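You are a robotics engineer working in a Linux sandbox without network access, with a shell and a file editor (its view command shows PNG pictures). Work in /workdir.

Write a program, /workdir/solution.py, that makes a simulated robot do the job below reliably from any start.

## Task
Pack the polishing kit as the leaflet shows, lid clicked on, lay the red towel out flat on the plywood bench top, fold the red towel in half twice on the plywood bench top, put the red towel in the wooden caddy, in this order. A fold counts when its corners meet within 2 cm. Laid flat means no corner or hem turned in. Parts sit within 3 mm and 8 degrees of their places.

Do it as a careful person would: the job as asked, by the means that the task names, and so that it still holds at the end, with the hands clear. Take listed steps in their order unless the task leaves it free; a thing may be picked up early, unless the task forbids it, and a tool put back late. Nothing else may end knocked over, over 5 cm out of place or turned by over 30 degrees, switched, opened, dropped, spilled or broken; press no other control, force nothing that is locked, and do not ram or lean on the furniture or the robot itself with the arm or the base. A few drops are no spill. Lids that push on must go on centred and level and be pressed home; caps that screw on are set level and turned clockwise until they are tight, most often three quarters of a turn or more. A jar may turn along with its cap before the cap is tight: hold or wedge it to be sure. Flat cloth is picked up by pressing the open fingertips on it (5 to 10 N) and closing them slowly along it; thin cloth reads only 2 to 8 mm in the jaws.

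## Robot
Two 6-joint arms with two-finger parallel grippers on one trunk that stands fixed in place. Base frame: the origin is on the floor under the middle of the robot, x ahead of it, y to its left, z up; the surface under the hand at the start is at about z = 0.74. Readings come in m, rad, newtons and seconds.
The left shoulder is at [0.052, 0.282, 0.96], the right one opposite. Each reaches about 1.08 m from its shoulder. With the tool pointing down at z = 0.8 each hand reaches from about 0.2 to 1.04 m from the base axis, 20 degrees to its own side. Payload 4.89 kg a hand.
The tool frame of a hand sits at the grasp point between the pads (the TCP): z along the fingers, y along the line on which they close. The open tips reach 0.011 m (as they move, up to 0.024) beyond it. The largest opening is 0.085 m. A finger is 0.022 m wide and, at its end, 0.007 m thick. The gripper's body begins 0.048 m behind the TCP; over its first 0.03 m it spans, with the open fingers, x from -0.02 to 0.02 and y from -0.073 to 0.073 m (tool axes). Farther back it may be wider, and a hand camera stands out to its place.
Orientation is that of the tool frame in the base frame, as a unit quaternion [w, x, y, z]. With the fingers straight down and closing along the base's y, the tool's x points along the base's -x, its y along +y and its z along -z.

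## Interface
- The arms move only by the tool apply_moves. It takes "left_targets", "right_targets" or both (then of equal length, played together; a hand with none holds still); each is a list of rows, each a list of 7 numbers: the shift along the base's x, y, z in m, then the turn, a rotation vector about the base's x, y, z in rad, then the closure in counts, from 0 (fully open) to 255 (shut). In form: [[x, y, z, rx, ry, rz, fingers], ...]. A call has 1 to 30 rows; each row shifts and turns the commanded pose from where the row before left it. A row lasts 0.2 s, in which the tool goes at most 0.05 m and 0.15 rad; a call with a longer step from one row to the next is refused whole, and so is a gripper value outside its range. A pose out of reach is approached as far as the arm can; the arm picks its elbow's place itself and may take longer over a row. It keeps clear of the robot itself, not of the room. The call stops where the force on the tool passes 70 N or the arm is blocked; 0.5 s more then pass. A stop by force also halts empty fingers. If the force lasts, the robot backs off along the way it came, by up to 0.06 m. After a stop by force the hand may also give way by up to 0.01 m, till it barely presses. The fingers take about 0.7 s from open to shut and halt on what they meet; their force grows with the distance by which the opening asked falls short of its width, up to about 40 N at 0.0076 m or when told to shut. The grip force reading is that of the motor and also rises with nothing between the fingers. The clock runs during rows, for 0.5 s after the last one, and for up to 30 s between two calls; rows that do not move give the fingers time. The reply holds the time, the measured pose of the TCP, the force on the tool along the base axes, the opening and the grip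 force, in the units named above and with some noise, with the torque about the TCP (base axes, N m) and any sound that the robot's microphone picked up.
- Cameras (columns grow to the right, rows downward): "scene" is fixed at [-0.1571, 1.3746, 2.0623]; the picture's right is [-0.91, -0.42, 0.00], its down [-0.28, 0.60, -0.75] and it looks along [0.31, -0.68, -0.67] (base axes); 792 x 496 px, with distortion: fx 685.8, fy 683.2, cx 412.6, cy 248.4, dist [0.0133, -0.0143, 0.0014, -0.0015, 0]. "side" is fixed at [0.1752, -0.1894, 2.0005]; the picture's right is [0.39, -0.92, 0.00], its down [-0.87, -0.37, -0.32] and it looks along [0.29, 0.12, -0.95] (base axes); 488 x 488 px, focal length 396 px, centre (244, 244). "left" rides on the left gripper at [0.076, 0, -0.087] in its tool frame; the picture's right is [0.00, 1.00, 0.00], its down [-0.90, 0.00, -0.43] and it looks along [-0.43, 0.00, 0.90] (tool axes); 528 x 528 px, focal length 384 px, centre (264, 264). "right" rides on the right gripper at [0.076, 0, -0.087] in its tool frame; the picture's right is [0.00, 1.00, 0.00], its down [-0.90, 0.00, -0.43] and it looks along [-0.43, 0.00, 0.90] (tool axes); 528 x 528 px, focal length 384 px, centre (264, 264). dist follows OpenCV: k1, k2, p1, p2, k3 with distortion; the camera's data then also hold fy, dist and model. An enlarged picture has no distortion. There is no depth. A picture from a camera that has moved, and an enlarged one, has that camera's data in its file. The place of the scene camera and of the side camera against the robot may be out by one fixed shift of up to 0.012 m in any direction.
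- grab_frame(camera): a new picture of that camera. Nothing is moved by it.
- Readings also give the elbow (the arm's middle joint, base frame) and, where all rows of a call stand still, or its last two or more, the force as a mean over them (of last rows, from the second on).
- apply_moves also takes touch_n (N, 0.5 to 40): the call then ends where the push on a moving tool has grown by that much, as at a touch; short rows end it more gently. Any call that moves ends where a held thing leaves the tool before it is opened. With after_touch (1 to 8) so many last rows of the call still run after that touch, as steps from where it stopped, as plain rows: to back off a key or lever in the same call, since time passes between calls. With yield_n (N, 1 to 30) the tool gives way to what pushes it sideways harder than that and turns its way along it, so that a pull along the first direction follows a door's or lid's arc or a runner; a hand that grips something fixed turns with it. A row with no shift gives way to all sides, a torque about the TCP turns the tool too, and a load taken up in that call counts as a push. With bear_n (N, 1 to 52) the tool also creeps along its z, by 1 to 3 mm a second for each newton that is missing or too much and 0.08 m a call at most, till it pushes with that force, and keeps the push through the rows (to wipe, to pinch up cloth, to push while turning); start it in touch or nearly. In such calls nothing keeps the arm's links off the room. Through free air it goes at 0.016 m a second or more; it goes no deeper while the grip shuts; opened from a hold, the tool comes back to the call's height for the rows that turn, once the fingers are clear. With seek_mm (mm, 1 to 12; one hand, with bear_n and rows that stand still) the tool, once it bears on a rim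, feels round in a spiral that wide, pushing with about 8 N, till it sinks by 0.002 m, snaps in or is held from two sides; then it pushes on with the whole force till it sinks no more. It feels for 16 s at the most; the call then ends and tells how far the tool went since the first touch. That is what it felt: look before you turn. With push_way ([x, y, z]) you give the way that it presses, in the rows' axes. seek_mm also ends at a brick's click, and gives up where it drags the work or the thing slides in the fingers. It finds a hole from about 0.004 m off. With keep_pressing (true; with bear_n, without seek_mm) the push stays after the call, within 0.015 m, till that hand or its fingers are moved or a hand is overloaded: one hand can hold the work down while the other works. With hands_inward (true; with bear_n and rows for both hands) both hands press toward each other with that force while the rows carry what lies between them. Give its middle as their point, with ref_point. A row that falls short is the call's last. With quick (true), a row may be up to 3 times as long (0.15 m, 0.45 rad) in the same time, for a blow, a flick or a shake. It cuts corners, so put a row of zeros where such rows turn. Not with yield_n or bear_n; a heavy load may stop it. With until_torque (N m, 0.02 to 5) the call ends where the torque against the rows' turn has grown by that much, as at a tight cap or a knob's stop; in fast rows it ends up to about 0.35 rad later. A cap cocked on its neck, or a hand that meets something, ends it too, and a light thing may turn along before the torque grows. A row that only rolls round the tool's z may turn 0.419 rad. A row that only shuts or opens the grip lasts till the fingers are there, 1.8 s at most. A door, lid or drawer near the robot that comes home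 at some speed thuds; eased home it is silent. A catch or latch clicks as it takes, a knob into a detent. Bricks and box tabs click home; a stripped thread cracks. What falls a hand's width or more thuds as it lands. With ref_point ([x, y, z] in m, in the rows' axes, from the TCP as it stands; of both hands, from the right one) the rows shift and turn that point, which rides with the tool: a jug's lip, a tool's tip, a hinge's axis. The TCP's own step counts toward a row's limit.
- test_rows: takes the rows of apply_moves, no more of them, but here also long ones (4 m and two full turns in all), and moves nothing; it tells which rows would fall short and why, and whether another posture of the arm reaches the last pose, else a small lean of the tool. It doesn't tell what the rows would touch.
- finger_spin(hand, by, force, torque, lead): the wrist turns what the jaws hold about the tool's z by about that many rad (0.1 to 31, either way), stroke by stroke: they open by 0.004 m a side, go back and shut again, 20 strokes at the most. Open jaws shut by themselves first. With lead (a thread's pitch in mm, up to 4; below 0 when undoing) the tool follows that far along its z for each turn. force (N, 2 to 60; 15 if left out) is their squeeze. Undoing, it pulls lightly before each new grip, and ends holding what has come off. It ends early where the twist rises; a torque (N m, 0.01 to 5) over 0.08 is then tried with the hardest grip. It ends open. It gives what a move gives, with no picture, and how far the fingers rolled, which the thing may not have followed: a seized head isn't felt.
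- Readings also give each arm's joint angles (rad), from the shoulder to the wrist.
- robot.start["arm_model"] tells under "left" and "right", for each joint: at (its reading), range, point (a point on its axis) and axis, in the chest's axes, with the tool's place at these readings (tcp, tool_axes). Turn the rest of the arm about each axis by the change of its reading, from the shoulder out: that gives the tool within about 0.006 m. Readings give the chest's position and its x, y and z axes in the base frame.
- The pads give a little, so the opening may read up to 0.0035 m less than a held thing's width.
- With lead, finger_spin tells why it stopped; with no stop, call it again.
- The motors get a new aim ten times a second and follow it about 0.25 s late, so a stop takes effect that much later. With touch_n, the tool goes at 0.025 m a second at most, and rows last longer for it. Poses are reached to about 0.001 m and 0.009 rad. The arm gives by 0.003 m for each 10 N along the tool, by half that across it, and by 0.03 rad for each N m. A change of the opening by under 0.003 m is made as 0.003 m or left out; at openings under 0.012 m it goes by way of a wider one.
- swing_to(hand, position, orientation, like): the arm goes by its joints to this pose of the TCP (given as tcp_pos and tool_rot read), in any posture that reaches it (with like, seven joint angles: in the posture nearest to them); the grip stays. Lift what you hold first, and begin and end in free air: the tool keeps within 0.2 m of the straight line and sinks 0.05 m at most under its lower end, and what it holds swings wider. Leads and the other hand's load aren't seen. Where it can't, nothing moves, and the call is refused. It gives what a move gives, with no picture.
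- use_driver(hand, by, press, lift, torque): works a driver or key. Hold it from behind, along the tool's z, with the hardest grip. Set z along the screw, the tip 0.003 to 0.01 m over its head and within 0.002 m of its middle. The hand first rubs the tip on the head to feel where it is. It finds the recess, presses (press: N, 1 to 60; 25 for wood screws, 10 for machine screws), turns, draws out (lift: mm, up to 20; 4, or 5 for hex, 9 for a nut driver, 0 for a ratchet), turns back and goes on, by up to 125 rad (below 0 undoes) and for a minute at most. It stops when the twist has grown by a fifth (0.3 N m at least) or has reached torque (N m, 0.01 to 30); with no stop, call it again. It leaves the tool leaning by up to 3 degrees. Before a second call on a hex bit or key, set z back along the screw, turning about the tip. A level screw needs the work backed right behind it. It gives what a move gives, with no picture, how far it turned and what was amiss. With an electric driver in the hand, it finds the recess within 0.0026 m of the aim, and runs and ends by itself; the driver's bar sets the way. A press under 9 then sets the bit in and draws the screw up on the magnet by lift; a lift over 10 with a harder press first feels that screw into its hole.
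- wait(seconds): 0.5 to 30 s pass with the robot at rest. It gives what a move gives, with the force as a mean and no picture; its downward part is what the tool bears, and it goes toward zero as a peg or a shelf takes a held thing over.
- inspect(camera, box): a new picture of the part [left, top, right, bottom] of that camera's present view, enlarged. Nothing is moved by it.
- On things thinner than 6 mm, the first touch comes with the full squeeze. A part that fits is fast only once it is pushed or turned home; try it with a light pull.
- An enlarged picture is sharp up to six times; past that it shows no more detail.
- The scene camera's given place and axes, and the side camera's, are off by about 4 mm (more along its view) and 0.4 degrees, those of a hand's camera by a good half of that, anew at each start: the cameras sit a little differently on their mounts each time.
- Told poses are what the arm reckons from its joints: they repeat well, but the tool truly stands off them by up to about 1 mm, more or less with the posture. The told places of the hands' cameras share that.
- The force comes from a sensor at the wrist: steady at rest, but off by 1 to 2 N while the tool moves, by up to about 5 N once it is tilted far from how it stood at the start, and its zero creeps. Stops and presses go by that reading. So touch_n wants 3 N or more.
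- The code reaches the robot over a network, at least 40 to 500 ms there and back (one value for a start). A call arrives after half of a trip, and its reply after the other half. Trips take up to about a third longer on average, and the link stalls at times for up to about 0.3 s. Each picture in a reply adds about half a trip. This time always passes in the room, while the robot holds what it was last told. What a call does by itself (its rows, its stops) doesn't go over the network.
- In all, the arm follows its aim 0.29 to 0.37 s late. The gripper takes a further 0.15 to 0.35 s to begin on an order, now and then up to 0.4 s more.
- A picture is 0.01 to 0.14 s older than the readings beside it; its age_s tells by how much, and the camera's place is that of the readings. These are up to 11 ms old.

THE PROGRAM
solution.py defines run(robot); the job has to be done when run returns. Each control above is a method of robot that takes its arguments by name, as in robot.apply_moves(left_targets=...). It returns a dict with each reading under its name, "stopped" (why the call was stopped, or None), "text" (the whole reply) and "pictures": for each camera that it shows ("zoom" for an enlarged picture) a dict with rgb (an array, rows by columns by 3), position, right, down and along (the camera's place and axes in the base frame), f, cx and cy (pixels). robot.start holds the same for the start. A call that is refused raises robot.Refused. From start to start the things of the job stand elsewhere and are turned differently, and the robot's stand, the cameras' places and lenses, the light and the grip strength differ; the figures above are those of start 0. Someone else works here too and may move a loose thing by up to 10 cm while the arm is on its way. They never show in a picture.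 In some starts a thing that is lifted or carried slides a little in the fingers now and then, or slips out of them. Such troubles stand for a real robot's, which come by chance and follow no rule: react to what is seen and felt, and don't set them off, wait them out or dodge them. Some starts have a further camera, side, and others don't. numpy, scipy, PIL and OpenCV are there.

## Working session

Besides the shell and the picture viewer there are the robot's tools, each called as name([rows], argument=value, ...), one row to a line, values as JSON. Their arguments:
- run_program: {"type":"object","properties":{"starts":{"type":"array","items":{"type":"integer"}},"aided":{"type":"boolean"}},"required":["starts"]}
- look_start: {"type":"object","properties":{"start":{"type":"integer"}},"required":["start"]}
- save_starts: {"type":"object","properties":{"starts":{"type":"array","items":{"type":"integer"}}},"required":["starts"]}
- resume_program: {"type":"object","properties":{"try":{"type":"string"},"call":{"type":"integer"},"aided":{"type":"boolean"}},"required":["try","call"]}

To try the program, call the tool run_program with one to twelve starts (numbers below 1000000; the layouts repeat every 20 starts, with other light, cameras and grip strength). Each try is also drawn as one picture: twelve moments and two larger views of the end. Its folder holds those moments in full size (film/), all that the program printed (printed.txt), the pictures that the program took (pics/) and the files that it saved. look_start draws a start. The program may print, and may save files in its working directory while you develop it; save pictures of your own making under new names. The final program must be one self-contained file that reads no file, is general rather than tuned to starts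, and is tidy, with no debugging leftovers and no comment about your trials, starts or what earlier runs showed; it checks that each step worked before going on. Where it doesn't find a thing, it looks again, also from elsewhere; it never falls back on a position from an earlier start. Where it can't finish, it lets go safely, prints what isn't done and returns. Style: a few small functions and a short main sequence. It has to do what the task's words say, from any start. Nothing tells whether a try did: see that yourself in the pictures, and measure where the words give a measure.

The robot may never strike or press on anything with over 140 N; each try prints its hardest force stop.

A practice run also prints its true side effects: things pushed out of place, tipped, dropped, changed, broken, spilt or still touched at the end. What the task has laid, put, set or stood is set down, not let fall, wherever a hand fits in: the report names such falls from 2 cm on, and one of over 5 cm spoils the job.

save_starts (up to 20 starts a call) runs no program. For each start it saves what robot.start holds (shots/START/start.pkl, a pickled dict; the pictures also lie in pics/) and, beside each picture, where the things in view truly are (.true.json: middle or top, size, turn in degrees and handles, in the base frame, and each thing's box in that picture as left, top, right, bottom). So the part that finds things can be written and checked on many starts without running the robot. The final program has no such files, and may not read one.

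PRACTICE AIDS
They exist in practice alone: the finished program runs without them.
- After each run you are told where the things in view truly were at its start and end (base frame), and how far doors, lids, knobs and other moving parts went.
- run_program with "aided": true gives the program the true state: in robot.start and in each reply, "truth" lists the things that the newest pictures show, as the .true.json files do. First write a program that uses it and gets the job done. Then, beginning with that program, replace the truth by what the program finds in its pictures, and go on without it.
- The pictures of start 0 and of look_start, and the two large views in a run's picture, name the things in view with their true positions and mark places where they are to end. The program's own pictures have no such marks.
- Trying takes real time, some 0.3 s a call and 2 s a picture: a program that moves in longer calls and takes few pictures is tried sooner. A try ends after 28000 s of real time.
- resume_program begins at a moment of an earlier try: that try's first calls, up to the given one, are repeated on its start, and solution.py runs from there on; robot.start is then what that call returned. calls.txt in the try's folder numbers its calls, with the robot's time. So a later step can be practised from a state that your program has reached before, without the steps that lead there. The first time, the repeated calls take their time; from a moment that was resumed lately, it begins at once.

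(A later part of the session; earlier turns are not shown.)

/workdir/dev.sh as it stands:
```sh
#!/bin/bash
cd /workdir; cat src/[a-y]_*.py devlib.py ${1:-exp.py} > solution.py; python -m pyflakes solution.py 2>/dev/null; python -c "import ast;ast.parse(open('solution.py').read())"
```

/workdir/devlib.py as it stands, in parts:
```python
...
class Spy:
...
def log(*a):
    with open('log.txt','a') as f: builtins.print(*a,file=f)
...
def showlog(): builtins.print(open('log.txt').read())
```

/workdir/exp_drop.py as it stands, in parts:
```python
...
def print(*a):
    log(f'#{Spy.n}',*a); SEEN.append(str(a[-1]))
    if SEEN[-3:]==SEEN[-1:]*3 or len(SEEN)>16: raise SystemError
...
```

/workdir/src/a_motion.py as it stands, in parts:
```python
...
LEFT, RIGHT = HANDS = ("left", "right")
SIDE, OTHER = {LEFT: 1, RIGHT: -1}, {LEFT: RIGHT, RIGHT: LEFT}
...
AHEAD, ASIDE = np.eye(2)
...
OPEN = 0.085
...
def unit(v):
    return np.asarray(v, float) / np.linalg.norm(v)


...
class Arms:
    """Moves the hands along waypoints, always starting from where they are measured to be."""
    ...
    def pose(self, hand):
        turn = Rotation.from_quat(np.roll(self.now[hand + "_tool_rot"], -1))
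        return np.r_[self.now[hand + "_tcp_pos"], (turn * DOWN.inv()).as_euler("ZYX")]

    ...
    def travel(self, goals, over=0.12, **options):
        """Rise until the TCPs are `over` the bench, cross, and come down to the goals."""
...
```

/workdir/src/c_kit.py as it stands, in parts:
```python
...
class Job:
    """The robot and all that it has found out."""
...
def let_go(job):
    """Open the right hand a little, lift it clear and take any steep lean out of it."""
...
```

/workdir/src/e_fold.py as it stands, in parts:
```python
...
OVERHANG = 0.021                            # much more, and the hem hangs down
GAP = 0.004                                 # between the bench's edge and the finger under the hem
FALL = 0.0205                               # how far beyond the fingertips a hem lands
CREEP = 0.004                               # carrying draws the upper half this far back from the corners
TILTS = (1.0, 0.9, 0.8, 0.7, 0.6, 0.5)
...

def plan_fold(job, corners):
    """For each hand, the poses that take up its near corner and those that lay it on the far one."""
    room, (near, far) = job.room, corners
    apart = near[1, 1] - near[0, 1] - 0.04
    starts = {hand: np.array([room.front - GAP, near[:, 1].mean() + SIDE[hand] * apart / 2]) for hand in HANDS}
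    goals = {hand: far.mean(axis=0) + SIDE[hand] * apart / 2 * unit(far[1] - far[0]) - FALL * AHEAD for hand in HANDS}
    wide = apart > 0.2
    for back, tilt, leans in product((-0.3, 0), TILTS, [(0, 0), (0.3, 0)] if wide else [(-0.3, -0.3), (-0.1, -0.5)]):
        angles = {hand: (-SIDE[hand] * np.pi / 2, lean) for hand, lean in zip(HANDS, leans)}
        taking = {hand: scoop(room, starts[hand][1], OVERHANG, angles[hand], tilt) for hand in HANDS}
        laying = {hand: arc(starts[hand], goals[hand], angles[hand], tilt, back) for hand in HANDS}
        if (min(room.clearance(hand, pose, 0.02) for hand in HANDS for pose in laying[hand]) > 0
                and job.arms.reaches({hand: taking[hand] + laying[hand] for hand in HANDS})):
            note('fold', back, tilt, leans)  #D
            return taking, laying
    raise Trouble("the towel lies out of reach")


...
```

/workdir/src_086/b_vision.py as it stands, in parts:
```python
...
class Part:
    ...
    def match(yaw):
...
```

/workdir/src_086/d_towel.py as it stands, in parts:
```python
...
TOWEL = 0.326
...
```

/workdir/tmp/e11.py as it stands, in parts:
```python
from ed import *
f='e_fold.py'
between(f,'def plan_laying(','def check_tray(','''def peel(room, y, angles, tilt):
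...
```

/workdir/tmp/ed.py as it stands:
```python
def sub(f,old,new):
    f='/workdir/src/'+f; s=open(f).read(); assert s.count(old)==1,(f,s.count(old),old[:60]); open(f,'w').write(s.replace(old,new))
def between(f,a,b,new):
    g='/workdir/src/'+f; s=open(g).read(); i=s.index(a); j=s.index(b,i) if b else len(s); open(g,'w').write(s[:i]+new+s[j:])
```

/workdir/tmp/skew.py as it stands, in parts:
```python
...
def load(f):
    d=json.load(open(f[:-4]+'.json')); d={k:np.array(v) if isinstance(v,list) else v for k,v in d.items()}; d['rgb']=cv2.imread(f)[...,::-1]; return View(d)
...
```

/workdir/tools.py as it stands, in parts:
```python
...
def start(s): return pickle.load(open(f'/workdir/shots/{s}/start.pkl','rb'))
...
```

```bash
cd /workdir; cat src/b_vision.py; sed -n 80,140p devlib.py
```

```text
# ---------------------------------------------------------------- seeing

# log(red/green), log(green/blue) and log(green), each less that of the bench top: middle, spread
COLOURS = {
    "wood": ((0.01, 0.0, -0.15), (0.04, 0.07, 0.40)),
    "pale": ((-0.06, -0.09, 0.10), (0.03, 0.05, 0.25)),
    "tray": ((0.21, 0.0, -0.40), (0.06, 0.09, 0.30)),
    "towel": ((0.60, -0.27, -0.65), (0.20, 0.07, 0.45)),
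    "yellow": ((0.04, 0.55, 0.0), (0.08, 0.16, 0.30)),
    "grey": ((-0.15, -0.28, 0.15), (0.05, 0.07, 0.35)),
    "black": ((-0.13, -0.28, -1.15), (0.09, 0.12, 0.45)),
    "red": ((0.52, 0.13, -1.00), (0.12, 0.12, 0.30)),
    "brown": ((0.27, 0.16, -1.10), (0.08, 0.12, 0.25)),
    "green": ((-0.33, 0.04, -0.90), (0.14, 0.09, 0.30)),
}


class View:
    """A picture of a hand camera; `mount` is the camera's shift and turn from its told place."""

    def __init__(self, picture, mount=np.zeros(6)):
        self.picture = picture
        self.remount(mount)
        light = np.log(cv2.GaussianBlur(picture["rgb"].astype(np.float32), (0, 0), 0.7) + 4)
        tint = np.dstack([light[..., 0] - light[..., 1], light[..., 1] - light[..., 2], light[..., 1]])
        wood = (abs(tint[..., 0] - 0.13) < 0.13) & (abs(tint[..., 1] - 0.32) < 0.12) & (tint[..., 2] > 3.9)
        self.tint = tint - (np.median(tint[wood], axis=0) if wood.any() else np.float32([0.13, 0.31, 5.0]))
        odds = {name: (1 + (((self.tint - middle) / spread) ** 2).sum(axis=2) / 8) ** -6
                for name, (middle, spread) in COLOURS.items()}
        total = sum(odds.values())
        self.shares = {name: (odd / total).astype(np.float32) for name, odd in odds.items()}
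        lacquer = cv2.GaussianBlur(self.shares["red"], (0, 0), 8) > 0.15    # its gloss and its shade count too
        self.shares["red"] += lacquer * (self.shares["towel"] + self.shares["brown"])
        self.shares["pale"] += self.shares["grey"]

    def remount(self, mount):
        axes = np.array([self.picture[name] for name in ("right", "down", "along")])
        self.place = self.picture["position"] + mount[:3] @ axes
        self.axes = Rotation.from_rotvec(mount[3:]).as_matrix() @ axes
        self.centre = np.array([self.picture["cx"], self.picture["cy"]]) - 0.5

    def pixel(self, points):
        seen = (points - self.place) @ self.axes.T
        return self.centre + self.picture["f"] * seen[..., :2] / np.maximum(seen[..., 2:], 0.01)

    def point(self, pixel, z):
        """Where the ray of a pixel meets the level z."""
        ray = np.r_[(pixel - self.centre) / self.picture["f"], 1] @ self.axes
        return self.place + ray * (z - self.place[2]) / ray[2]

    def sample(self, image, points):
        where = self.pixel(points).astype(np.float32)
        return cv2.remap(image, where[..., 0], where[..., 1], cv2.INTER_LINEAR)

    def chart(self, image, corner, size, cell, height=0.0):
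        """The image laid out on a level grid, rows along x and columns along y."""
        grid = np.moveaxis(np.indices(size), 0, -1) * cell + corner
        return self.sample(image, np.dstack([grid, np.full(size, BENCH + height)]))


def peak(scores, blur=1.0):
    """The highest score and its (row, column), to a fraction of a cell."""
    scores = np.pad(cv2.GaussianBlur(scores, (0, 0), blur), 1, mode="edge")
    row, column = np.array(np.unravel_index(scores[1:-1, 1:-1].argmax(), np.subtract(scores.shape, 2))) + 1
    lines = scores[row - 1:row + 2, column], scores[row, column - 1:column + 2]
    fine = [(c - a) / (2 * (2 * b - a - c) + 1e-9) for a, b, c in lines]
    return scores[row, column], np.array([row, column]) - 1 + fine


# ---------------------------------------------------------------- the kit

@dataclass(eq=False)
class Part:
    """A round part of the kit."""
    name: str
    profile: list           # (height, radius, colour of the band below), from the foot up
    keys: list              # the colours that give it away
    sure: float             # the match from which on it counts as found
    grip: float             # height of the fingertips over its foot when it is held
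    socket: float           # its socket's place along the caddy

    def __post_init__(self):
        self.radius, self.height = self.profile[0][1], self.profile[-1][0]


TIN = Part("wax tin", [(0, .026, None), (0, .026, None), (.02, .026, "green"), (.03, .026, None), (.03, .0245, None),
                       (.03, 0, "yellow")], ["yellow", "green"], 0.55, 0.020, -0.0765)
LID = Part("tin lid", [(0, .028, None), (.01, .028, None), (.01, .0275, None), (.01, 0, "grey")],
           ["grey"], 0.55, 0.002, -0.0765)
BRUSH = Part("brush", [(0, .017, None), (.002, .016, None), (.017, .016, "red"), (.031, .0135, "red"),
                       (.042, .0155, "red"), (.066, .018, None), (.072, .016, "pale")], ["red"], 0.4, 0.026, -0.0135)
PHIAL = Part("phial", [(0, .014, None), (.0175, .014, "brown"), (.044, .014, None), (.0495, .014, "brown"),
                       (.058, .0095, "brown"), (.072, .0095, "black")], ["black"], 0.3, 0.026, 0.0415)
STICK = Part("wax stick", [(0, .011, None), (.05, .011, "yellow")], ["yellow"], 0.55, 0.026, 0.0895)
KIT = [TIN, LID, BRUSH, PHIAL, STICK]
CHAMFER = 0.00125


def stencils(view, part, foot, axis, sunk):
    """For each colour of the part, weights that favour it where it would show and not round about."""
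    side = unit(np.cross(axis, [0.3, 0.5, 0.01]))
    turns = np.linspace(0, 2 * np.pi, 32)
    circle = np.outer(np.cos(turns), side) + np.outer(np.sin(turns), np.cross(axis, side))
    rings = np.array([view.pixel(foot + max(height, sunk) * axis + radius * circle)
                      for height, radius, _ in part.profile])
    rim = int(np.clip(0.25 * np.ptp(rings[0], axis=0).max(), 2, 12))
    corner = np.floor(rings.min(axis=(0, 1))) - rim
    size = np.minimum(rings.max(axis=(0, 1)) - corner + rim + 1, 600).astype(int)
    drawing = np.zeros(size[::-1], np.uint8)
    colours = [colour or (None if axis[2] > 0.5 else "pale") for _, _, colour in part.profile]
    for band in range(1, len(rings))[::1 if (view.place - foot) @ axis > 0 else -1]:
        hull = cv2.convexHull(np.int32(16 * (rings[band - 1:band + 1] - corner).reshape(-1, 2)))
        cv2.fillConvexPoly(drawing, hull, 1 + colours.index(colours[band]), shift=4)
    shown = {colour: drawing == 1 + colours.index(colour) for colour in colours[1:] if colour}
    trust = dict.fromkeys(shown, 1) | {"pale": 0.25 if axis[2] > 0.5 else 0.6}      # bristles turn grey in the shade
    area = max(sum(trust[colour] * shown[colour].sum() for colour in shown), 0.3 * np.count_nonzero(drawing), 1)
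    return corner, size, {
        colour: np.float32((2 * mask - (ndimage.distance_transform_edt(~mask) <= rim)) * trust[colour] / area)
        for colour, mask in shown.items()}


def fit_part(view, part, foot, axis=UP, reach=12, rounds=3, sunk=0.0):
    """Shift the part on its level until it matches the picture best: (score up to 1, foot)."""
    for _ in range(rounds):
        corner, size, weights = stencils(view, part, foot, axis, sunk)
        crop = np.c_[np.eye(2), reach - corner]
        score, shift = peak(sum(
            cv2.matchTemplate(cv2.warpAffine(view.shares[colour], crop, tuple(size + 2 * reach)), weight, cv2.TM_CCORR)
            for colour, weight in weights.items()))
        middle = foot + axis * part.height / 2
        foot = foot + view.point(view.pixel(middle) + shift[::-1] - reach, middle[2]) - middle
    return score, foot


def fit_lying(view, part, middle, angles=np.arange(0, 6.2, 0.39)):
    """The best match of the part on its side, near this middle and one of these directions: (score, foot, axis)."""
    def lying(angle, middle, reach):
        axis = np.r_[heading(angle), 0]
        score, foot = fit_part(view, part, middle - axis * part.height / 2, axis, reach, rounds=1)
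        return score, angle, foot + axis * part.height / 2

    reach = int(0.025 * view.picture["f"] / np.linalg.norm(middle - view.place))
    score, angle, middle = max(lying(angle, middle, reach) for angle in angles)
    for step in (0.13, 0.04):
        score, angle, middle = max(lying(angle + turn * step, middle, 8) for turn in range(-2, 3))
    axis = np.r_[heading(angle), 0]
    return score, middle - axis * part.height / 2, axis


def patches(view, part):
    """The middle pixel and the size of each patch of the part's colours."""
    for colour in part.keys:
        _, _, stats, middles = cv2.connectedComponentsWithStats(np.uint8(view.shares[colour] > 0.5))
        yield from ((middle, size) for middle, size in zip(middles[1:], stats[1:, 4]) if 25 < size < 30000)


def find_caddy(view, packed):
    """The caddy by its brown tray and walls, its dark empty sockets and the tin in it: (score, [x, y, yaw])."""
    cell, corner, size = 0.003, np.array([0.2, -0.9]), (320, 380)
    brown = view.chart(view.shares["tray"], corner, size, cell, BLOCK_TOP)
    dark = view.chart(np.clip(-view.tint[..., 2], 0, 0.8), corner, size, cell, BLOCK_TOP)
    tin = view.chart(view.shares["grey" if LID in packed else "yellow"], corner, size, cell, SOCKET_FLOOR + TIN.height)
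    grid = (np.moveaxis(np.indices((141, 141)), 0, -1) - 70) * cell

    def contrast(chart, inside, outside):
        return cv2.matchTemplate(chart, np.float32(inside / inside.sum() - outside / outside.sum()), cv2.TM_CCORR)

    def match(yaw):
        local = to_caddy(np.array([0, 0, yaw]), grid)
        beyond = (np.abs(local) - CADDY_HALF).max(axis=2)
        block = (local[..., 1] > BLOCK_EDGE) & (beyond < -0.008)
        scores = contrast(brown, (beyond < 0) & ~block, block | (abs(beyond - 0.014) < 0.008))
        for part in (TIN, BRUSH, PHIAL, STICK):
            rim = np.linalg.norm(local - [part.socket, SOCKET_ROW], axis=2) - part.radius - CHAMFER
            if part not in packed:
                scores += 0.25 * contrast(dark, abs(rim + 0.004) < 0.004, abs(rim - 0.004) < 0.004)
            elif part is TIN:
                scores += 0.35 * contrast(tin, rim < -0.002, abs(rim - 0.008) < 0.006)
        score, where = peak(scores)
        return score, (*(corner + (where + 70) * cell), yaw)

    yaw = max(map(match, np.arange(-np.pi, np.pi, 0.08)))[1][2]
    score, caddy = max(map(match, yaw + np.arange(-0.06, 0.061, 0.01)))
    return score, np.array(caddy)


def caddy_stays(view, caddy):
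    """Whether the socket block still shows where it was, with brown wood on both sides."""
    along = np.linspace(-0.105, 0.105, 60)
    agreement = []
    for row, height, brown in [(0.06, TRAY_FLOOR, 1), (0.081, BLOCK_TOP, 0), (0.143, BLOCK_TOP, 0),
                               (0.151, CADDY_TOP, 1)]:
        points = np.c_[from_caddy(caddy, np.c_[along, [row] * 60]), [BENCH + height] * 60]
        shown = (np.abs(view.pixel(points) - [264, 130]) < [255, 125]).all(axis=1)
        share = view.sample(view.shares["tray"] + view.shares["brown"], points[None])[0]
        agreement += list(np.abs(share - brown)[shown] < 0.5)
    return len(agreement) < 20 or np.mean(agreement) > 0.65


def fit_socket(view, part, guess, reach=0.012):
    """The rim of a part's socket near the guess: (share of the rim that shows, middle)."""
    cell, radius = 0.0002, part.radius + CHAMFER
    half, free = int(radius / cell) + 6, int(reach / cell)
    corner = guess - (half + free) * cell
    chart = view.chart(view.tint[..., 2].copy(), corner, (2 * (half + free) + 1,) * 2, cell, BLOCK_TOP)
    slope = np.dstack(np.gradient(cv2.GaussianBlur(chart, (0, 0), 1.2)))
    slope /= np.linalg.norm(slope, axis=2, keepdims=True) + 0.004
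    grid = (np.moveaxis(np.indices((2 * half + 1,) * 2), 0, -1) - half) * cell
    span = np.linalg.norm(grid, axis=2, keepdims=True) + 1e-9
    ring = np.exp(-0.5 * ((span - radius) / 0.0003) ** 2)
    score, where = peak(cv2.matchTemplate(slope, np.float32(ring * grid / span / ring.sum()), cv2.TM_CCORR))
    return score, corner + (where + half) * cell


def find_edges(view, room):
    """Note the bench's near and right edges and the leaflet's foot, as far as they show."""
    cell, corner, size = 0.004, np.array([0.2, -0.9]), (240, 280)
    seen = view.chart(np.ones(view.tint.shape[:2], np.float32), corner, size, cell) > 0.99
    grey = view.chart(view.shares["grey"] + view.shares["black"], corner, size, cell) > 0.5
    top = ndimage.binary_opening(seen & ~grey, iterations=3)
    pieces, _ = ndimage.label(top)
    top = ndimage.binary_fill_holes(pieces == np.bincount(pieces[top]).argmax())
    near, right = top.argmax(axis=0), top.argmax(axis=1)
    room.front = corner[0] + cell * (2 + np.percentile(near[top.any(axis=0)], 40))
    first = int((room.front - corner[0]) / cell)
    room.wall = corner[1] + cell * (2 + np.percentile(right[first + 5:first + 50], 60))
    paper = view.chart(view.shares["grey"], corner, size, cell)[first + 80:first + 135, 100:200] > 0.5
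    rows = np.flatnonzero(paper.mean(axis=1) > 0.25)
    room.leaflet = corner[0] + cell * (first + 80 + (rows[0] if len(rows) else 35))


def calibrate(sightings):
    """The camera mounting that brings together the sightings (view, pixel, z) of one point."""
    def errors(guess):
        misses = [guess[:6] / [0.0025, 0.0025, 0.003, 0.004, 0.004, 0.004]]
        for view, pixel, z in sightings:
            view.remount(guess[:6])
            point = view.point(pixel, z)
            misses.append((point[:2] - guess[6:]) / (0.003 * np.linalg.norm(point - view.place)))
        return np.concatenate(misses)

    view, pixel, z = sightings[-1]
    return least_squares(errors, np.r_[np.zeros(6), view.point(pixel, z)[:2]], x_scale=0.001).x[:6]


    tr=robot.grab_frame(camera='scene')['truth']; T=lambda n,k='centre':thing(tr,n,k)
    job=Job(robot); job.packed=list(KIT); job.scene=Spy.last['pictures']['scene']
    room=job.room; b=T('plywood bench top','top'); job.true_front=room.front=b['top'][0]-0.35; room.wall=b['top'][1]-0.595; room.leaflet=room.front+0.46
    c=T('wooden caddy'); room.caddy=np.array([*c['centre'][:2],np.radians(c['yaw'])])
    room.places={p:(seat_of(room,p),UP) for p in KIT}
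    return job
def showlog(): builtins.print(open('log.txt').read())
```

```bash
cd /workdir; cat > exp_r.py <<'E'
def begin(job): pass
def run(robot):
    job=Job(Spy(robot)); job.robot.start=job.robot.wait(seconds=0.5); arms=job.arms=Arms(job.robot)
    def J(t): log(t,arms.pose(RIGHT).round(3),np.array(arms.now['right_joint angles']),arms.now['stopped'],[l[:200] for l in arms.now['text'].splitlines() if 'short' in l],round(arms.now['time'],1))
    J('start'); log([ (j.get('range')) for j in robot.start.get('arm_model',{}).get('right',{}).get('joints',[])] if isinstance(robot.start.get('arm_model',{}).get('right',{}),dict) else '')
    let_go(job); J('raised')
    arms.travel({RIGHT:(0.49+0.15,-0.3,1.2,0.3,-0.05,0)}, 0.125, rest=2, width=OPEN); J('go')
    showlog()
E
./dev.sh exp_r.py; python - <<'E'
import pickle
s=pickle.load(open('/workdir/shots/0/start.pkl','rb')); print(s['arm_model']['right'])
E
```

```text
{'at': [-0.05166, 0.21886, 0.0, 1.57795, 1.79734, 1.57062, -0.05184], 'range': [[-2.96706, 2.96706], [-1.65806, 1.95477], [0.0, 0.0], [0.03491, 2.86234], [-1.15192, 4.76475], [-2.96706, 2.96706], [-3.05433, 3.05433]], 'point': [[0.06, -0.42, 0.0], [0.0671, -0.2822, 0.0], [0.0671, -0.2822, 0.0], [0.1525, -0.4178, 0.4149], [0.534, -0.4375, 0.327], [0.5406, -0.3107, 0.327], [0.6405, -0.3158, 0.227]], 'axis': [[0.0, 0.0, 1.0], [0.0516, 0.9987, 0.0], [0.0, 0.0, 0.0], [0.0516, 0.9987, 0.0], [-0.0516, -0.9987, 0.0], [-0.9987, 0.0516, -0.0005], [0.0005, 0.0002, -1.0]], 'slides': [False, False, False, False, False, False, False], 'tcp': [0.6406, -0.3158, 0.085], 'tool_axes': [[-1.0, -0.0002, -0.0005], [-0.0002, 1.0, 0.0002], [0.0005, 0.0002, -1.0]]}
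```

resume_program(try="091_start115", call=160, aided=true)

```text
start 115: the program ran to its end; ended at 325 s after 4 calls; force stops 0; side effects: none; picture: runs/096_start115/film.png
truly, at the start (base frame, m): wooden caddy middle [0.723, -0.358, 0.755], turned -103.0 degrees; wax tin middle [0.846, -0.157, 0.755], turned 164.0 degrees; round waxing brush middle [0.76, -0.032, 0.776], turned 125.0 degrees; phial of polish middle [0.642, -0.089, 0.776], turned 41.0 degrees; carnauba stick middle [0.584, -0.157, 0.765], turned 52.0 degrees; tin lid middle [0.749, -0.114, 0.745], turned -14.0 degrees; red towel middle [0.735, 0.186, 0.744], its own corners [[0.7, 0.151, 0.742], [0.624, -0.017, 0.741], [0.728, 0.227, 0.742], [0.857, 0.381, 0.741]], 68% lying open; plywood bench top top [0.84, -0.035, 0.74], turned -90.0 degrees; wooden caddy top [0.687, -0.35, 0.745], turned -103.0 degrees
truly, at the end (base frame, m): wooden caddy middle [0.723, -0.358, 0.755], turned -103.0 degrees; wax tin middle [0.85, -0.308, 0.767], turned 165.0 degrees; round waxing brush middle [0.836, -0.37, 0.788], turned -166.0 degrees; phial of polish middle [0.823, -0.424, 0.788], turned 112.0 degrees; carnauba stick middle [0.733, -0.143, 0.765], turned 74.0 degrees; tin lid middle [0.85, -0.308, 0.779], turned -59.0 degrees; red towel middle [0.735, 0.186, 0.744], its own corners [[0.7, 0.151, 0.742], [0.624, -0.017, 0.741], [0.728, 0.227, 0.742], [0.857, 0.381, 0.741]], 68% lying open; plywood bench top top [0.84, -0.035, 0.74], turned -90.0 degrees; wooden caddy top [0.687, -0.35, 0.745], turned -103.0 degrees
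start [ 0.721 -0.127  0.774  2.192  1.072 -0.004] [ 0.524  1.016  0.     1.473  2.67   2.632 -1.775] None [] 315.1
[]
raised [ 0.72  -0.126  0.866  2.195  0.601 -0.002] [ 0.419  0.714  0.     1.485  2.34   2.157 -1.82 ] None [] 319.1
go [ 0.641 -0.3    1.2    0.303 -0.053  0.002] [-0.031  0.183  0.     1.237  1.47   1.552 -0.335] None [] 325.2
```

```bash
cd /workdir
cat tmp/gs.py; cat tmp/cr.py; python tmp/gs.py 091; python tmp/gs.py 083; python tmp/gs.py 082
```

```text
import glob,re,sys,numpy as np
for r in sorted(sum((glob.glob(f'/workdir/runs/{p}*') for p in sys.argv[1:]),[])):
    L=open(r+'/log.txt').read().split('\n')
    g=lambda k:[re.search(r'GAP (.*)',l).group(1).replace(', ',',') for l in L if k in l and 'GAP' in l]
    f1,f2,t=g('FOLDS 1'),g('FOLDS 2'),g('TRAY')
    if t: print(r[-11:].replace('start',''),'F1',f1[0],'| F2',f2[0],'| pre',f2[-1],'| T',t[0])
import glob,re,sys,numpy as np
rows=[]
for r in sorted(sum((glob.glob(f'/workdir/runs/{p}*') for p in sys.argv[1:]),[])):
    L=open(r+'/log.txt').read().split('\n')
    try:
        st=[l for l in L if ' stow ' in l][-1]; v=[np.array(x.split(),float) for x in re.findall(r'\[([^\]]*)\]',st)]
        way=v[0]; ang=v[1]; way=way/np.linalg.norm(way)
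        if abs(ang).max()>10: ang=ang/1000
        sense=np.sign(way@[-np.sin(ang[0]),np.cos(ang[0])]); late=-sense*ang[2]
        tk=float(re.search(r'hang (\d\.\d)',[l for l in L if re.search(r'hang \d',l)][-1]).group(1))
        pre=np.array(eval(re.search(r'GAP \d+ (.*)',[l for l in L if 'FOLDS 2' in l][-1]).group(1))); post=np.array(eval(re.search(r'GAP \d+ (.*)',[l for l in L if 'TRAY' in l][-1]).group(1)))
    except Exception as e: print(r,e); continue
    f=lambda c,w:(np.array([c[1:].mean(0)-c[0]/2])@np.array([w,[-w[1],w[0]]]).T)[0]
    a=f(pre,np.array([-1.,0])); b=f(post,way)
    g=lambda c:max(np.linalg.norm(p-q) for p in [*c,0] for q in c)
    rows.append((late,tk,r[-11:],a,b,b-a,g(pre),g(post),ang[1]))
for r in sorted(rows,key=lambda r:r[0]): print('late %5.2f take %.1f %s pre %s post %s creep %s gaps %d %d lean %.1f'%(*r[:3],*[x.round().astype(int) for x in r[3:6]],*r[6:]))
91_100 F1 10 [[-8,-1],[-10,-3]] | F2 16 [[0,-8],[-1,-3],[-7,7]] | pre 17 [[5,5],[2,1],[-1,-11]] | T 18 [[-3,-13],[-4,-8],[-12,3]]
91_101 F1 4 [[3,2],[1,-4]] | F2 7 [[-1,3],[-2,6],[-4,6]] | pre 7 [[-1,-3],[-2,-6],[-2,-7]] | T 8 [[-1,-1],[3,-1],[7,-1]]
91_103 F1 3 [[3,1],[0,-2]] | F2 7 [[0,3],[0,6],[-1,7]] | pre 8 [[-2,-4],[-5,-6],[-5,-7]] | T 7 [[-2,0],[-4,-3],[-3,-7]]
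91_104 F1 6 [[6,2],[-1,-3]] | F2 11 [[-2,6],[0,8],[-1,11]] | pre 11 [[-3,-5],[-6,-6],[-7,-9]] | T 7 [[1,-3],[1,-3],[5,-5]]
91_105 F1 3 [[2,1],[3,-2]] | F2 7 [[0,1],[1,7],[0,6]] | pre 8 [[-2,-1],[-7,-5],[-5,-5]] | T 9 [[-3,0],[0,0],[6,1]]
91_109 F1 3 [[3,-1],[0,2]] | F2 8 [[1,3],[6,6],[0,7]] | pre 8 [[-2,-1],[-8,-1],[-4,-6]] | T 7 [[1,0],[-2,-4],[-2,3]]
91_112 F1 7 [[-7,1],[-5,-1]] | F2 12 [[-1,-8],[-1,-1],[-5,4]] | pre 11 [[5,4],[1,0],[1,-7]] | T 11 [[2,9],[2,6],[11,3]]
91_113 F1 9 [[-9,-1],[-8,1]] | F2 11 [[0,-9],[2,-4],[-3,2]] | pre 11 [[6,6],[1,4],[0,-4]] | T 13 [[-1,-10],[-1,-6],[-10,0]]
91_114 F1 8 [[-5,-1],[-8,-3]] | F2 11 [[4,-6],[1,-5],[-1,4]] | pre 11 [[3,3],[3,6],[-2,-4]] | T 16 [[-3,-4],[-5,-2],[-5,12]]
91_118 F1 5 [[-5,-1],[0,-2]] | F2 12 [[1,-4],[2,7],[0,8]] | pre 11 [[2,4],[-6,-3],[-5,-5]] | T 8 [[1,7],[2,4],[8,4]]
91_119 F1 7 [[2,0],[6,-4]] | F2 10 [[0,2],[6,9],[5,4]] | pre 9 [[-1,-2],[-9,-3],[-6,-1]] | T 6 [[0,-2],[-6,-2],[-1,-3]]
083_26 F1 5 [[-5,1],[-1,-4]] | F2 13 [[0,-6],[-3,5],[-2,7]] | pre 13 [[5,3],[-2,-6],[-4,-7]] | T 9 [[3,8],[6,2],[9,1]]
083_28 F1 3 [[2,1],[-3,-2]] | F2 8 [[-1,1],[-3,4],[-3,8]] | pre 10 [[0,-3],[-1,-6],[-3,-10]] | T 12 [[3,-2],[2,-7],[1,-12]]
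083_31 F1 5 [[1,-1],[4,-3]] | F2 8 [[1,2],[5,7],[3,6]] | pre 8 [[-2,-1],[-8,-2],[-6,-3]] | T 6 [[0,0],[6,0],[2,-1]]
083_33 F1 7 [[-4,2],[-7,-1]] | F2 5 [[-1,-4],[-3,-5],[-3,1]] | pre 6 [[3,2],[6,1],[2,-4]] | T 16 [[-3,-8],[-8,-10],[-15,-7]]
083_34 F1 7 [[-7,-1],[-6,-1]] | F2 10 [[1,-6],[9,0],[6,3]] | pre 10 [[4,4],[-5,6],[-6,1]] | T 9 [[-3,-6],[4,-2],[-2,3]]
083_35 F1 2 [[2,1],[-2,-1]] | F2 7 [[-1,2],[4,5],[3,7]] | pre 8 [[-1,-2],[-7,-1],[-7,-4]] | T 7 [[-1,1],[1,2],[-5,5]]
083_36 F1 3 [[3,0],[-3,-2]] | F2 7 [[0,3],[4,4],[2,7]] | pre 7 [[-2,-2],[-6,0],[-6,-4]] | T 9 [[2,4],[1,2],[-2,9]]
083_38 F1 3 [[2,1],[0,-3]] | F2 9 [[0,3],[3,8],[2,9]] | pre 9 [[-1,-3],[-7,-5],[-7,-6]] | T 11 [[2,1],[4,3],[10,5]]
083_58 F1 8 [[3,3],[-8,0]] | F2 10 [[-3,3],[3,-2],[-4,6]] | pre 10 [[0,-4],[-1,3],[-2,-7]] | T 12 [[4,1],[0,12],[8,6]]
082_21 F1 4 [[4,2],[-1,-2]] | F2 11 [[-2,4],[6,8],[6,10]] | pre 11 [[-2,-5],[-10,-1],[-11,-3]] | T 6 [[2,-2],[-3,-2],[3,-2]]
082_22 F1 4 [[3,0],[4,-3]] | F2 9 [[0,2],[3,9],[3,8]] | pre 10 [[-2,-2],[-9,-5],[-8,-5]] | T 6 [[-1,-1],[-5,-2],[-3,-6]]
082_24 F1 7 [[-6,0],[-7,-1]] | F2 12 [[0,-7],[6,-2],[3,5]] | pre 11 [[5,4],[-2,4],[-5,-2]] | T 7 [[2,7],[-1,6],[2,1]]
082_25 F1 6 [[6,1],[3,-2]] | F2 14 [[11,9],[0,6],[10,8]] | pre 15 [[-5,-4],[-15,1],[-13,1]] | T 9 [[1,-3],[-8,-3],[-2,-1]]
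082_27 F1 3 [[2,0],[-1,-3]] | F2 5 [[1,1],[-1,3],[-1,5]] | pre 5 [[-1,0],[-2,-3],[-3,-5]] | T 9 [[0,1],[-4,3],[-9,4]]
082_29 F1 2 [[2,-1],[-1,-1]] | F2 8 [[1,1],[3,6],[1,8]] | pre 7 [[-2,-1],[-6,-3],[-6,-5]] | T 10 [[-2,3],[-5,3],[-8,6]]
082_30 F1 3 [[1,1],[-2,-3]] | F2 7 [[-1,1],[6,1],[5,3]] | pre 6 [[0,-1],[-4,4],[-6,1]] | T 8 [[0,3],[-5,-1],[-7,4]]
082_32 F1 4 [[3,2],[-4,-2]] | F2 10 [[-1,4],[1,6],[0,10]] | pre 10 [[-2,-3],[-5,-3],[-8,-7]] | T 4 [[1,-2],[1,-1],[4,-2]]
082_37 F1 2 [[2,1],[-1,-1]] | F2 10 [[0,2],[8,7],[5,9]] | pre 11 [[-1,-1],[-11,1],[-9,-3]] | T 5 [[0,1],[1,-4],[-1,-2]]
082_39 F1 6 [[-6,-2],[-4,-4]] | F2 12 [[2,-5],[10,0],[9,5]] | pre 12 [[2,5],[-7,8],[-10,4]] | T 8 [[8,2],[5,6],[3,1]]
082_40 F1 3 [[3,1],[0,-3]] | F2 9 [[0,3],[3,9],[3,9]] | pre 9 [[-2,-3],[-8,-5],[-8,-5]] | T 11 [[-2,2],[0,8],[-7,9]]
```

```bash
cd /workdir; grep -v "track\|inhand" runs/091_start100/log.txt | cut -c1-190 | tail -45; cat > tmp/f1.py <<'E'
import glob,re,sys,numpy as np
rows=[]
for r in sorted(sum((glob.glob(f'/workdir/runs/{p}*') for p in sys.argv[1:]),[])):
    L=open(r+'/log.txt').read().split('\n')
    try:
        i=[k for k,l in enumerate(L) if 'FOLDS 1' in l and 'GAP' in l][0]
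        g=eval(re.search(r'GAP \d+ (.*)',L[i]).group(1)); pre=L[:i]
        last=lambda key:[l for l in pre if re.match(r'#\d+ '+key,l)]
        f=last('fold ')[-1].split(' ',2)[2]; ov=last('overhang'); fr=last('front')
        sh=[l for l in pre if l.strip().startswith('shut')]
        rows.append((np.mean([g[0][0],g[1][0]]),r[-11:],g,f,ov[-1].split(' ',2)[2] if ov else '',fr[-1].split(' ',2)[2] if fr else '',[l.split(' ',3)[3] for l in last('near')[-2:]],[l.split(' ',3)[3] for l in last('corner')[-2:]]))
    except Exception as e: pass
for r in sorted(rows): print(*r)
E
python tmp/f1.py 091 083 082 | sed 's/  */ /g' | cut -c1-260
```

```text
#52 Trying again: the tin lid slipped out
#76 ! apply_moves stopped in row 16 (right hand): the force on the tool changed by as much as was asked; the commanded pose now lies on the row's line, as far along as the tool got ['heard: 
#99 DROP brush 8 10
#99 Trying again: the brush slipped out
#103 stand brush [ 0.6  -0.27  0.76] [-0.2  -0.98  0.  ] -0.029 0.020
#117 aside [ 0.7 -0.2  0.6] [ 0.59 -0.11  0.77  0.   -0.    0.  ]
#121 stand brush [ 0.55 -0.1   0.76] [ 1.   -0.04  0.  ] 0.010 0.020
#133 aside [ 0.1 -0.6  0.4] [ 0.6  -0.11  0.79  0.   -0.5   0.  ]
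#154 down brush 0.010
#155 seek brush [ 0.8 -0.3 -0.9]
#217 spread open 0.680 top 25 box 438x216 fill 0.730 area 0.651 GAP 81 [[-38, -72]]
#222 pinch [2.  2.3]
#234 spread open 0.410 top 30 box 411x188 fill 0.514 area 0.376 diag 211 447
#243 spread open 0.970 top 16 box 324x322 fill 0.930 area 0.919 diag 465 451
#252 spread open 1.000 top 3 box 324x323 fill 0.970 area 0.956 diag 461 465
#255 FOLDS 0 open 1.000 top 3 box 322x322 fill 0.967 area 0.947 diag 461 465
#262 slid open 1.000 top 3 box 327x323 fill 0.960 area 0.955 diag 461 465
#262 overhang [19.3 19.8] true [  14.   14. -100. -100.]
#270 fold -0.300 0.700 (0.3, 0)
#273 near 0.902 [-3.2 -8.1]
#274 near 0.906 [-4.9  5.6]
#275 front [3.5 2. ]
#281 corner 0.895 [ 2.2 -7. ]
#282 corner 0.915 [3.  8.3]
#282 true [ 3.8 -5.5] [4.3 7.9]
#290 FOLDS 1 open 0.500 top 14 box 326x159 fill 0.973 area 0.476 GAP 10 [[-8, -1], [-10, -3]]
#297 FOLDS 1 open 0.510 top 14 box 326x161 fill 0.955 area 0.475 GAP 10 [[0, -8], [1, -10]]
#304 slid open 0.510 top 14 box 332x163 fill 0.944 area 0.484 GAP 11 [[0, -7], [2, -11]]
#304 overhang [18.9 17.3] true [  13.   11. -100. -100.]
#312 fold -0.300 0.600 (-0.3, -0.3)
#315 near 0.819 [-2.6  2. ]
#316 near 0.907 [-5.   4.7]
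#317 front [3.  1.5]
#323 corner 0.744 [-8.6 -8.7]
#324 corner 0.915 [-3.6 -1.5]
#324 true [ -1.1 152.3] [-41.7   4. ]
#332 FOLDS 2 open 0.270 top 29 box 169x163 fill 0.953 area 0.248 GAP 16 [[0, -8], [-1, -3], [-7, 7]]
#340 FOLDS 2 open 0.270 top 28 box 170x162 fill 0.958 area 0.250 GAP 16 [[5, 5], [2, 1], [0, -11]]
#340 diamond [115.5  -3.1] [1.   0.05]
#347 FOLDS 2 open 0.270 top 28 box 172x162 fill 0.956 area 0.252 GAP 17 [[5, 5], [2, 1], [-1, -11]]
#347 diamond [1.3 0.2] [1. 0.]
#353 stow 0.006 [0.77 0.63] [-0.86 -0.2  -0.15] 0.700
#355 front [2. 2.]
#366 TRAY open 0.270 top 36 box 176x167 fill 0.934 area 0.259 GAP 18 [[-3, -13], [-4, -8], [-12, 3]]
#366 [-72.1  45.1]
-9.0 91_start100 [[-8, -1], [-10, -3]] -0.300 0.700 (0.3, 0) [19.3 19.8] true [ 14. 14. -100. -100.] [3.5 2. ] ['[-3.2 -8.1]', '[-4.9 5.6]'] ['[ 2.2 -7. ]', '[3. 8.3]']
-8.5 91_start113 [[-9, -1], [-8, 1]] -0.300 0.900 (0, 0) [16.4 19.8] true [ 17. 12. -100. -100.] [1. 1.] ['[-4. -8.5]', '[-6.1 0.1]'] ['[ 3.4 -6.3]', '[1.5 5.7]']
-6.5 082_start24 [[-6, 0], [-7, -1]] -0.300 0.900 (0, 0) [18.8 19.3] true [ 16. 15. -100. -100.] [0. 0.] ['[-4.9 -6.9]', '[-3.6 7.4]'] ['[ 2.1 -6.5]', '[ 4.8 11.4]']
-6.5 083_start34 [[-7, -1], [-6, -1]] -0.300 0.700 (0.3, 0) [19. 17.9] true [ 16. 15. -100. -100.] [0. 0.] ['[-4.1 -6.7]', '[-2.3 3.6]'] ['[ 4.9 -3.8]', '[6.3 8.6]']
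-6.5 91_start114 [[-5, -1], [-8, -3]] -0.300 0.700 (0.3, 0) [16.7 21.6] true [ 19. 14. -100. -100.] [0. 0.5] ['[-3.4 -4.1]', '[-3.4 4. ]'] ['[-2.9 -6.3]', '[-2.2 6.6]']
-6.0 91_start112 [[-7, 1], [-5, -1]] -0.300 0.900 (0, 0) [19.6 21.1] true [ 18. 17. -100. -100.] [-0. 0.] ['[-6.2 -7.3]', '[-3.4 5. ]'] ['[ 3.2 -6.7]', '[5.4 9.6]']
-5.5 083_start33 [[-4, 2], [-7, -1]] -0.300 0.900 (0, 0) [17.9 19. ] true [ 18. 17. -100. -100.] [-0.5 0. ] ['[-5.6 -4.7]', '[-6. 2.8]'] ['[ 1.4 -3.3]', '[-3.5 9.7]']
-5.0 082_start39 [[-6, -2], [-4, -4]] -0.300 0.700 (0, 0) [16.1 20.6] true [ 18. 13. -100. -100.] [0. 1.5] ['[-1.2 -6.2]', '[-4. 5.8]'] ['[ 2.8 -4. ]', '[ 3.5 12.8]']
-3.0 082_start38 [[-2, 2], [-4, 0]] -0.300 1.000 (0, 0) [20.2 17. ] true [ 17. 12. -100. -100.] [3.5 3. ] ['[-3.8 -7.5]', '[-0.3 8.4]'] ['[ 1.8 -6.4]', '[ 4.1 11.3]']
-3.0 083_start26 [[-5, 1], [-1, -4]] -0.300 1.000 (0, 0) [15.6 20.4] true [ 19. 14. -100. -100.] [-0.5 0.5] ['[-5.5 -3.3]', '[-2.5 6.5]'] ['[ 3.3 -2.9]', '[-1.4 9. ]']
-2.5 083_start58 [[3, 3], [-8, 0]] -0.300 1.000 (0, 0) [22.9 19.7] true [ 21. 16. -100. -100.] [-1.5 -0. ] ['[-4.2 -2.5]', '[1.1 6.2]'] ['[ 3.5 -4.1]', '[ 5.3 12.5]']
-2.5 91_start118 [[-5, -1], [0, -2]] -0.300 1.000 (0, 0) [18.2 22.9] true [ 19. 17. -100. -100.] [-0.5 0.5] ['[-5.2 -4.2]', '[-2.6 3.7]'] ['[ 5. -4.]', '[2.7 7.2]']
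-0.5 082_start30 [[1, 1], [-2, -3]] -0.300 0.700 (0.3, 0) [18.5 23.3] true [ 20. 17. -100. -100.] [-0.5 0. ] ['[-3.8 -5.6]', '[-3.9 3.3]'] ['[-2.4 -5.3]', '[-1.1 6. ]']
-0.5 082_start32 [[3, 2], [-4, -2]] -0.300 0.900 (0, 0) [20.5 21.9] true [ 19. 17. -100. -100.] [1. 1.] ['[-6.4 -6.5]', '[-3. 4.9]'] ['[-1.5 -8.5]', '[-0.9 9.3]']
-0.5 083_start28 [[2, 1], [-3, -2]] -0.300 0.900 (0, 0) [22.8 22.5] true [ 19. 18. -100. -100.] [0. 0.5] ['[-2.3 -6.9]', '[1.9 4.2]'] ['[-0.6 -8.1]', '[2.6 7.8]']
0.0 083_start35 [[2, 1], [-2, -1]] -0.300 0.900 (0, 0) [20.8 22.4] true [ 18. 17. -100. -100.] [1.5 1.5] ['[-5.4 -5.5]', '[-3.3 2.8]'] ['[-0. -4.6]', '[1.4 9.1]']
0.0 083_start36 [[3, 0], [-3, -2]] -0.300 0.700 (0.3, 0) [20.8 21.5] true [ 17. 15. -100. -100.] [3. 2.] ['[-4.1 -7.3]', '[-8.7 6.6]'] ['[-2.6 -7.6]', '[-1.1 9.1]']
0.5 082_start27 [[2, 0], [-1, -3]] -0.300 0.900 (0, 0) [21.4 22.4] true [ 18. 18. -100. -100.] [-1. -0.5] ['[-3.7 -4.8]', '[-7.2 4.2]'] ['[ 1.1 -5.9]', '[-0.7 7.9]']
0.5 082_start29 [[2, -1], [-1, -1]] -0.300 1.000 (0, 0) [22.5 21. ] true [ 18. 17. -100. -100.] [1. 1.] ['[-5.5 -5.7]', '[-1.2 2.4]'] ['[ 0.6 -6.1]', '[3.1 8. ]']
0.5 082_start37 [[2, 1], [-1, -1]] -0.300 0.700 (0, 0) [22.5 19.6] true [ 17. 17. -100. -100.] [-2.5 -0.5] ['[-0.7 -3.6]', '[1. 2.1]'] ['[-10. -14.5]', '[ 4.6 -0.4]']
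1.0 083_start38 [[2, 1], [0, -3]] -0.300 1.000 (0, 0) [18.4 20.6] true [ 16. 15. -100. -100.] [3.5 3.5] ['[-5. -4.8]', '[-0.2 7.9]'] ['[-1.8 -7.3]', '[ 2.4 12.7]']
1.5 082_start21 [[4, 2], [-1, -2]] -0.300 0.700 (0, 0) [18.4 20.6] true [ 19. 18. -100. -100.] [-2.5 -1. ] ['[-2.5 -2.9]', '[2.7 1.4]'] ['[-1.2 -3.3]', '[-2.4 4.5]']
1.5 082_start40 [[3, 1], [0, -3]] -0.300 0.700 (0.3, 0) [21.5 23.3] true [ 19. 16. -100. -100.] [5. 3.] ['[-9.1 -6. ]', '[-5.7 5.4]'] ['[-3.9 -6.6]', '[-2.3 6.5]']
1.5 91_start103 [[3, 1], [0, -2]] -0.300 0.900 (0, 0) [21.8 21.4] true [ 18. 17. -100. -100.] [0.5 1.5] ['[-4.6 -4.4]', '[1.3 3.3]'] ['[ 1.2 -5.6]', '[2.8 8.8]']
1.5 91_start109 [[3, -1], [0, 2]] -0.300 1.000 (0, 0) [21.9 23.9] true [ 17. 17. -100. -100.] [1.5 1.5] ['[-5. -6.]', '[-2.5 1.1]'] ['[ 1.5 -8.4]', '[8.1 5. ]']
2.0 91_start101 [[3, 2], [1, -4]] -0.300 0.700 (0, 0) [19.4 22.9] true [ 19. 16. -100. -100.] [1.5 2. ] ['[-4.1 -7.9]', '[-1.9 -0.5]'] ['[ -2.4 -10. ]', '[-2.6 3.4]']
2.5 083_start31 [[1, -1], [4, -3]] -0.300 0.700 (0, 0) [20.7 22. ] true [ 19. 18. -100. -100.] [0. 1.5] ['[-3.5 -8.1]', '[-0.7 6.7]'] ['[-0.2 -5.3]', '[ 2.9 11. ]']
2.5 91_start104 [[6, 2], [-1, -3]] -0.300 0.900 (0, 0) [19.8 19.1] true [ 21. 19. -100. -100.] [-0.5 -0. ] ['[-8.4 -2.5]', '[-1.6 5.9]'] ['[-0.5 -2.8]', '[-3.3 10.2]']
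2.5 91_start105 [[2, 1], [3, -2]] -0.300 1.000 (0, 0) [19.9 22.8] true [ 20. 18. -100. -100.] [-1.5 -0.5] ['[-8. -3.3]', '[0.2 4.8]'] ['[ 1.4 -3.5]', '[2.5 8.4]']
3.5 082_start22 [[3, 0], [4, -3]] -0.300 0.700 (0, 0) [21.2 21.9] true [ 20. 18. -100. -100.] [2. 2.5] ['[-4.1 -8.3]', '[-5.2 6.7]'] ['[-1.5 -6.7]', '[-0.6 10.7]']
4.0 91_start119 [[2, 0], [6, -4]] -0.300 0.700 (0, 0) [21.3 23.1] true [ 22. 18. -100. -100.] [1. 0.5] ['[-8. -4.2]', '[2.1 7.7]'] ['[-0.8 -7.1]', '[1.6 9.1]']
4.5 082_start25 [[6, 1], [3, -2]] -0.300 1.000 (0, 0) [23.3 19.1] true [ 23. 18. -100. -100.] [0.5 1. ] ['[-9. -2.8]', '[-1.6 4.2]'] ['[ 2.3 -3.2]', '[ 3. 11.2]']
```

```bash
cd /workdir; cat > tmp/f2.py <<'E'
import glob,re,sys,numpy as np
np.set_printoptions(precision=2,suppress=True,linewidth=150)
V=lambda s:[np.array(x.split(),float) for x in re.findall(r'\[([^\]]*)\]',s)]
for F in (1,2):
  rows=[];names=[]
  for r in sorted(sum((glob.glob(f'/workdir/runs/{p}*') for p in sys.argv[1:]),[])):
    try:
        L=open(r+'/log.txt').read().split('\n')
        i=[k for k,l in enumerate(L) if 'FOLDS %d'%F in l and 'GAP' in l][0]
        g=np.array(eval(re.search(r'GAP \d+ (.*)',L[i]).group(1))); pre=L[:i]
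        last=lambda key:[l for l in pre if re.match(r'#\d+ '+key,l)]
        tilt=float(last('fold ')[-1].split(' ')[3]); ov=V(last('overhang')[-1]); fr=V(last('front')[-1])[0]
        near=np.mean([V(l)[0][0] for l in last('near')[-2:]]); far=np.mean([V(l)[0][0] for l in last('corner')[-2:]])
        e=g[:,0].mean() if F==1 else g[1:,0].mean()-g[0,0]/2
        rows.append((e,ov[0].mean(),fr[1]-fr[0],near,far,tilt,ov[1][:2].mean())); names.append(r[-11:])
    except Exception as e: pass
  R=np.array(rows); print('fold',F,len(R),'mean',R.mean(0),'sd',R.std(0))
  for cols in ([1],[1,2],[1,2,4],[1,2,3,4],[1,2,3,4,5],[6],[4]):
    A=np.c_[np.ones(len(R)),R[:,cols]-R[:,cols].mean(0)]; c=np.linalg.lstsq(A,R[:,0],rcond=None)[0]; print(cols,c,'res',(R[:,0]-A@c).std().round(2))
  o=np.argsort(R[:,1]+R[:,2]); print(np.c_[R[o,1]+R[o,2],R[o,0],R[o,4]].T.round(0).astype(int))
E
python tmp/f2.py 091 083 082 081 080 088 089 090
```

```text
fold 1 32 mean [-1.12 20.51  0.34 -3.59  0.92  0.85 17.36] sd [3.72 1.42 0.85 1.75 2.45 0.13 1.6 ]
[1] [-1.13  1.8 ] res 2.7
[1, 2] [-1.13  1.86  1.01] res 2.56
[1, 2, 4] [-1.13  1.75  1.05 -0.44] res 2.33
[1, 2, 3, 4] [-1.13  1.76  1.18 -0.11 -0.43] res 2.33
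[1, 2, 3, 4, 5] [-1.13  1.72  0.99 -0.   -0.57  5.25] res 2.26
[6] [-1.13  1.72] res 2.5
[4] [-1.13 -0.57] res 3.46
[[18 18 18 18 19 19 19 20 20 20 20 20 20 20 21 21 21 22 22 22 22 22 22 22 22 22 23 23 23 23 23 23]
 [-9 -3 -8 -6 -6 -3 -6  1 -6 -5  2  0 -6  2  2  0  0 -2  0  2  4  4  0  4  2  0  2 -2  2  2  0  0]
 [ 3  3  2  6 -1  1  3  0 -3  3 -2 -2  4 -3 -2 -1 -2  4  1 -2  3  0  2 -1  2  0  2  4  1  5 -3  1]]
fold 2 31 mean [ 1.61 19.89  0.29 -3.28 -0.62  0.85 15.68] sd [3.34 1.37 0.94 1.36 2.75 0.18 2.1 ]
[1] [1.61 1.23] res 2.88
[1, 2] [1.61 1.17 0.37] res 2.86
[1, 2, 4] [ 1.61  1.2   1.   -0.46] res 2.63
[1, 2, 3, 4] [ 1.61  1.2   0.95  0.09 -0.47] res 2.63
[1, 2, 3, 4, 5] [ 1.61  1.03  0.77  0.12 -0.17 -5.54] res 2.56
[6] [1.61 0.85] res 2.82
[4] [ 1.61 -0.2 ] res 3.29
[[17 17 18 18 19 19 19 19 19 19 20 20 20 20 20 20 20 20 20 20 20 20 21 21 21 22 23 23 23 24 24]
 [-4 -2  3  3  0  0 -2  6  0  0  2 -2  1  2 -2 -2  4  0  1  7 -2 -2  3  4  6  7  2  8  0  4  6]
 [-6  0 -4 -5 -1 -1  1 -3  0  0  4  2 -1  0  0  1  0  5  3 -5 -6 -1 -3 -1 -4 -2  2 -2  2  2  2]]
```

```bash
cd /workdir/tmp; cat > e1.py <<'E'
from ed import *
sub('e_fold.py','''FALL = 0.0205                               # how far beyond the fingertips a hem lands
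''','')
sub('e_fold.py','''def plan_fold(job, corners):''','''def fall(overhang):
    """How far beyond the fingertips a hem lands that was taken with this overhang."""
    return 0.0205 + 1.3 * (overhang - OVERHANG)


def plan_fold(job, corners):''')
sub('e_fold.py','''    goals = {hand: far.mean(axis=0) + SIDE[hand] * apart / 2 * unit(far[1] - far[0]) - FALL * AHEAD for hand in HANDS}
''','''    ends = {hand: far.mean(axis=0) + SIDE[hand] * apart / 2 * unit(far[1] - far[0]) for hand in HANDS}
    goals = {hand: end - fall(room.front + TOWEL - end[0]) * AHEAD for hand, end in ends.items()}
''')
E
python e1.py; cd ..; grep -n FALL src/*; ./dev.sh exp_light.py
```

```text
(no output)
```

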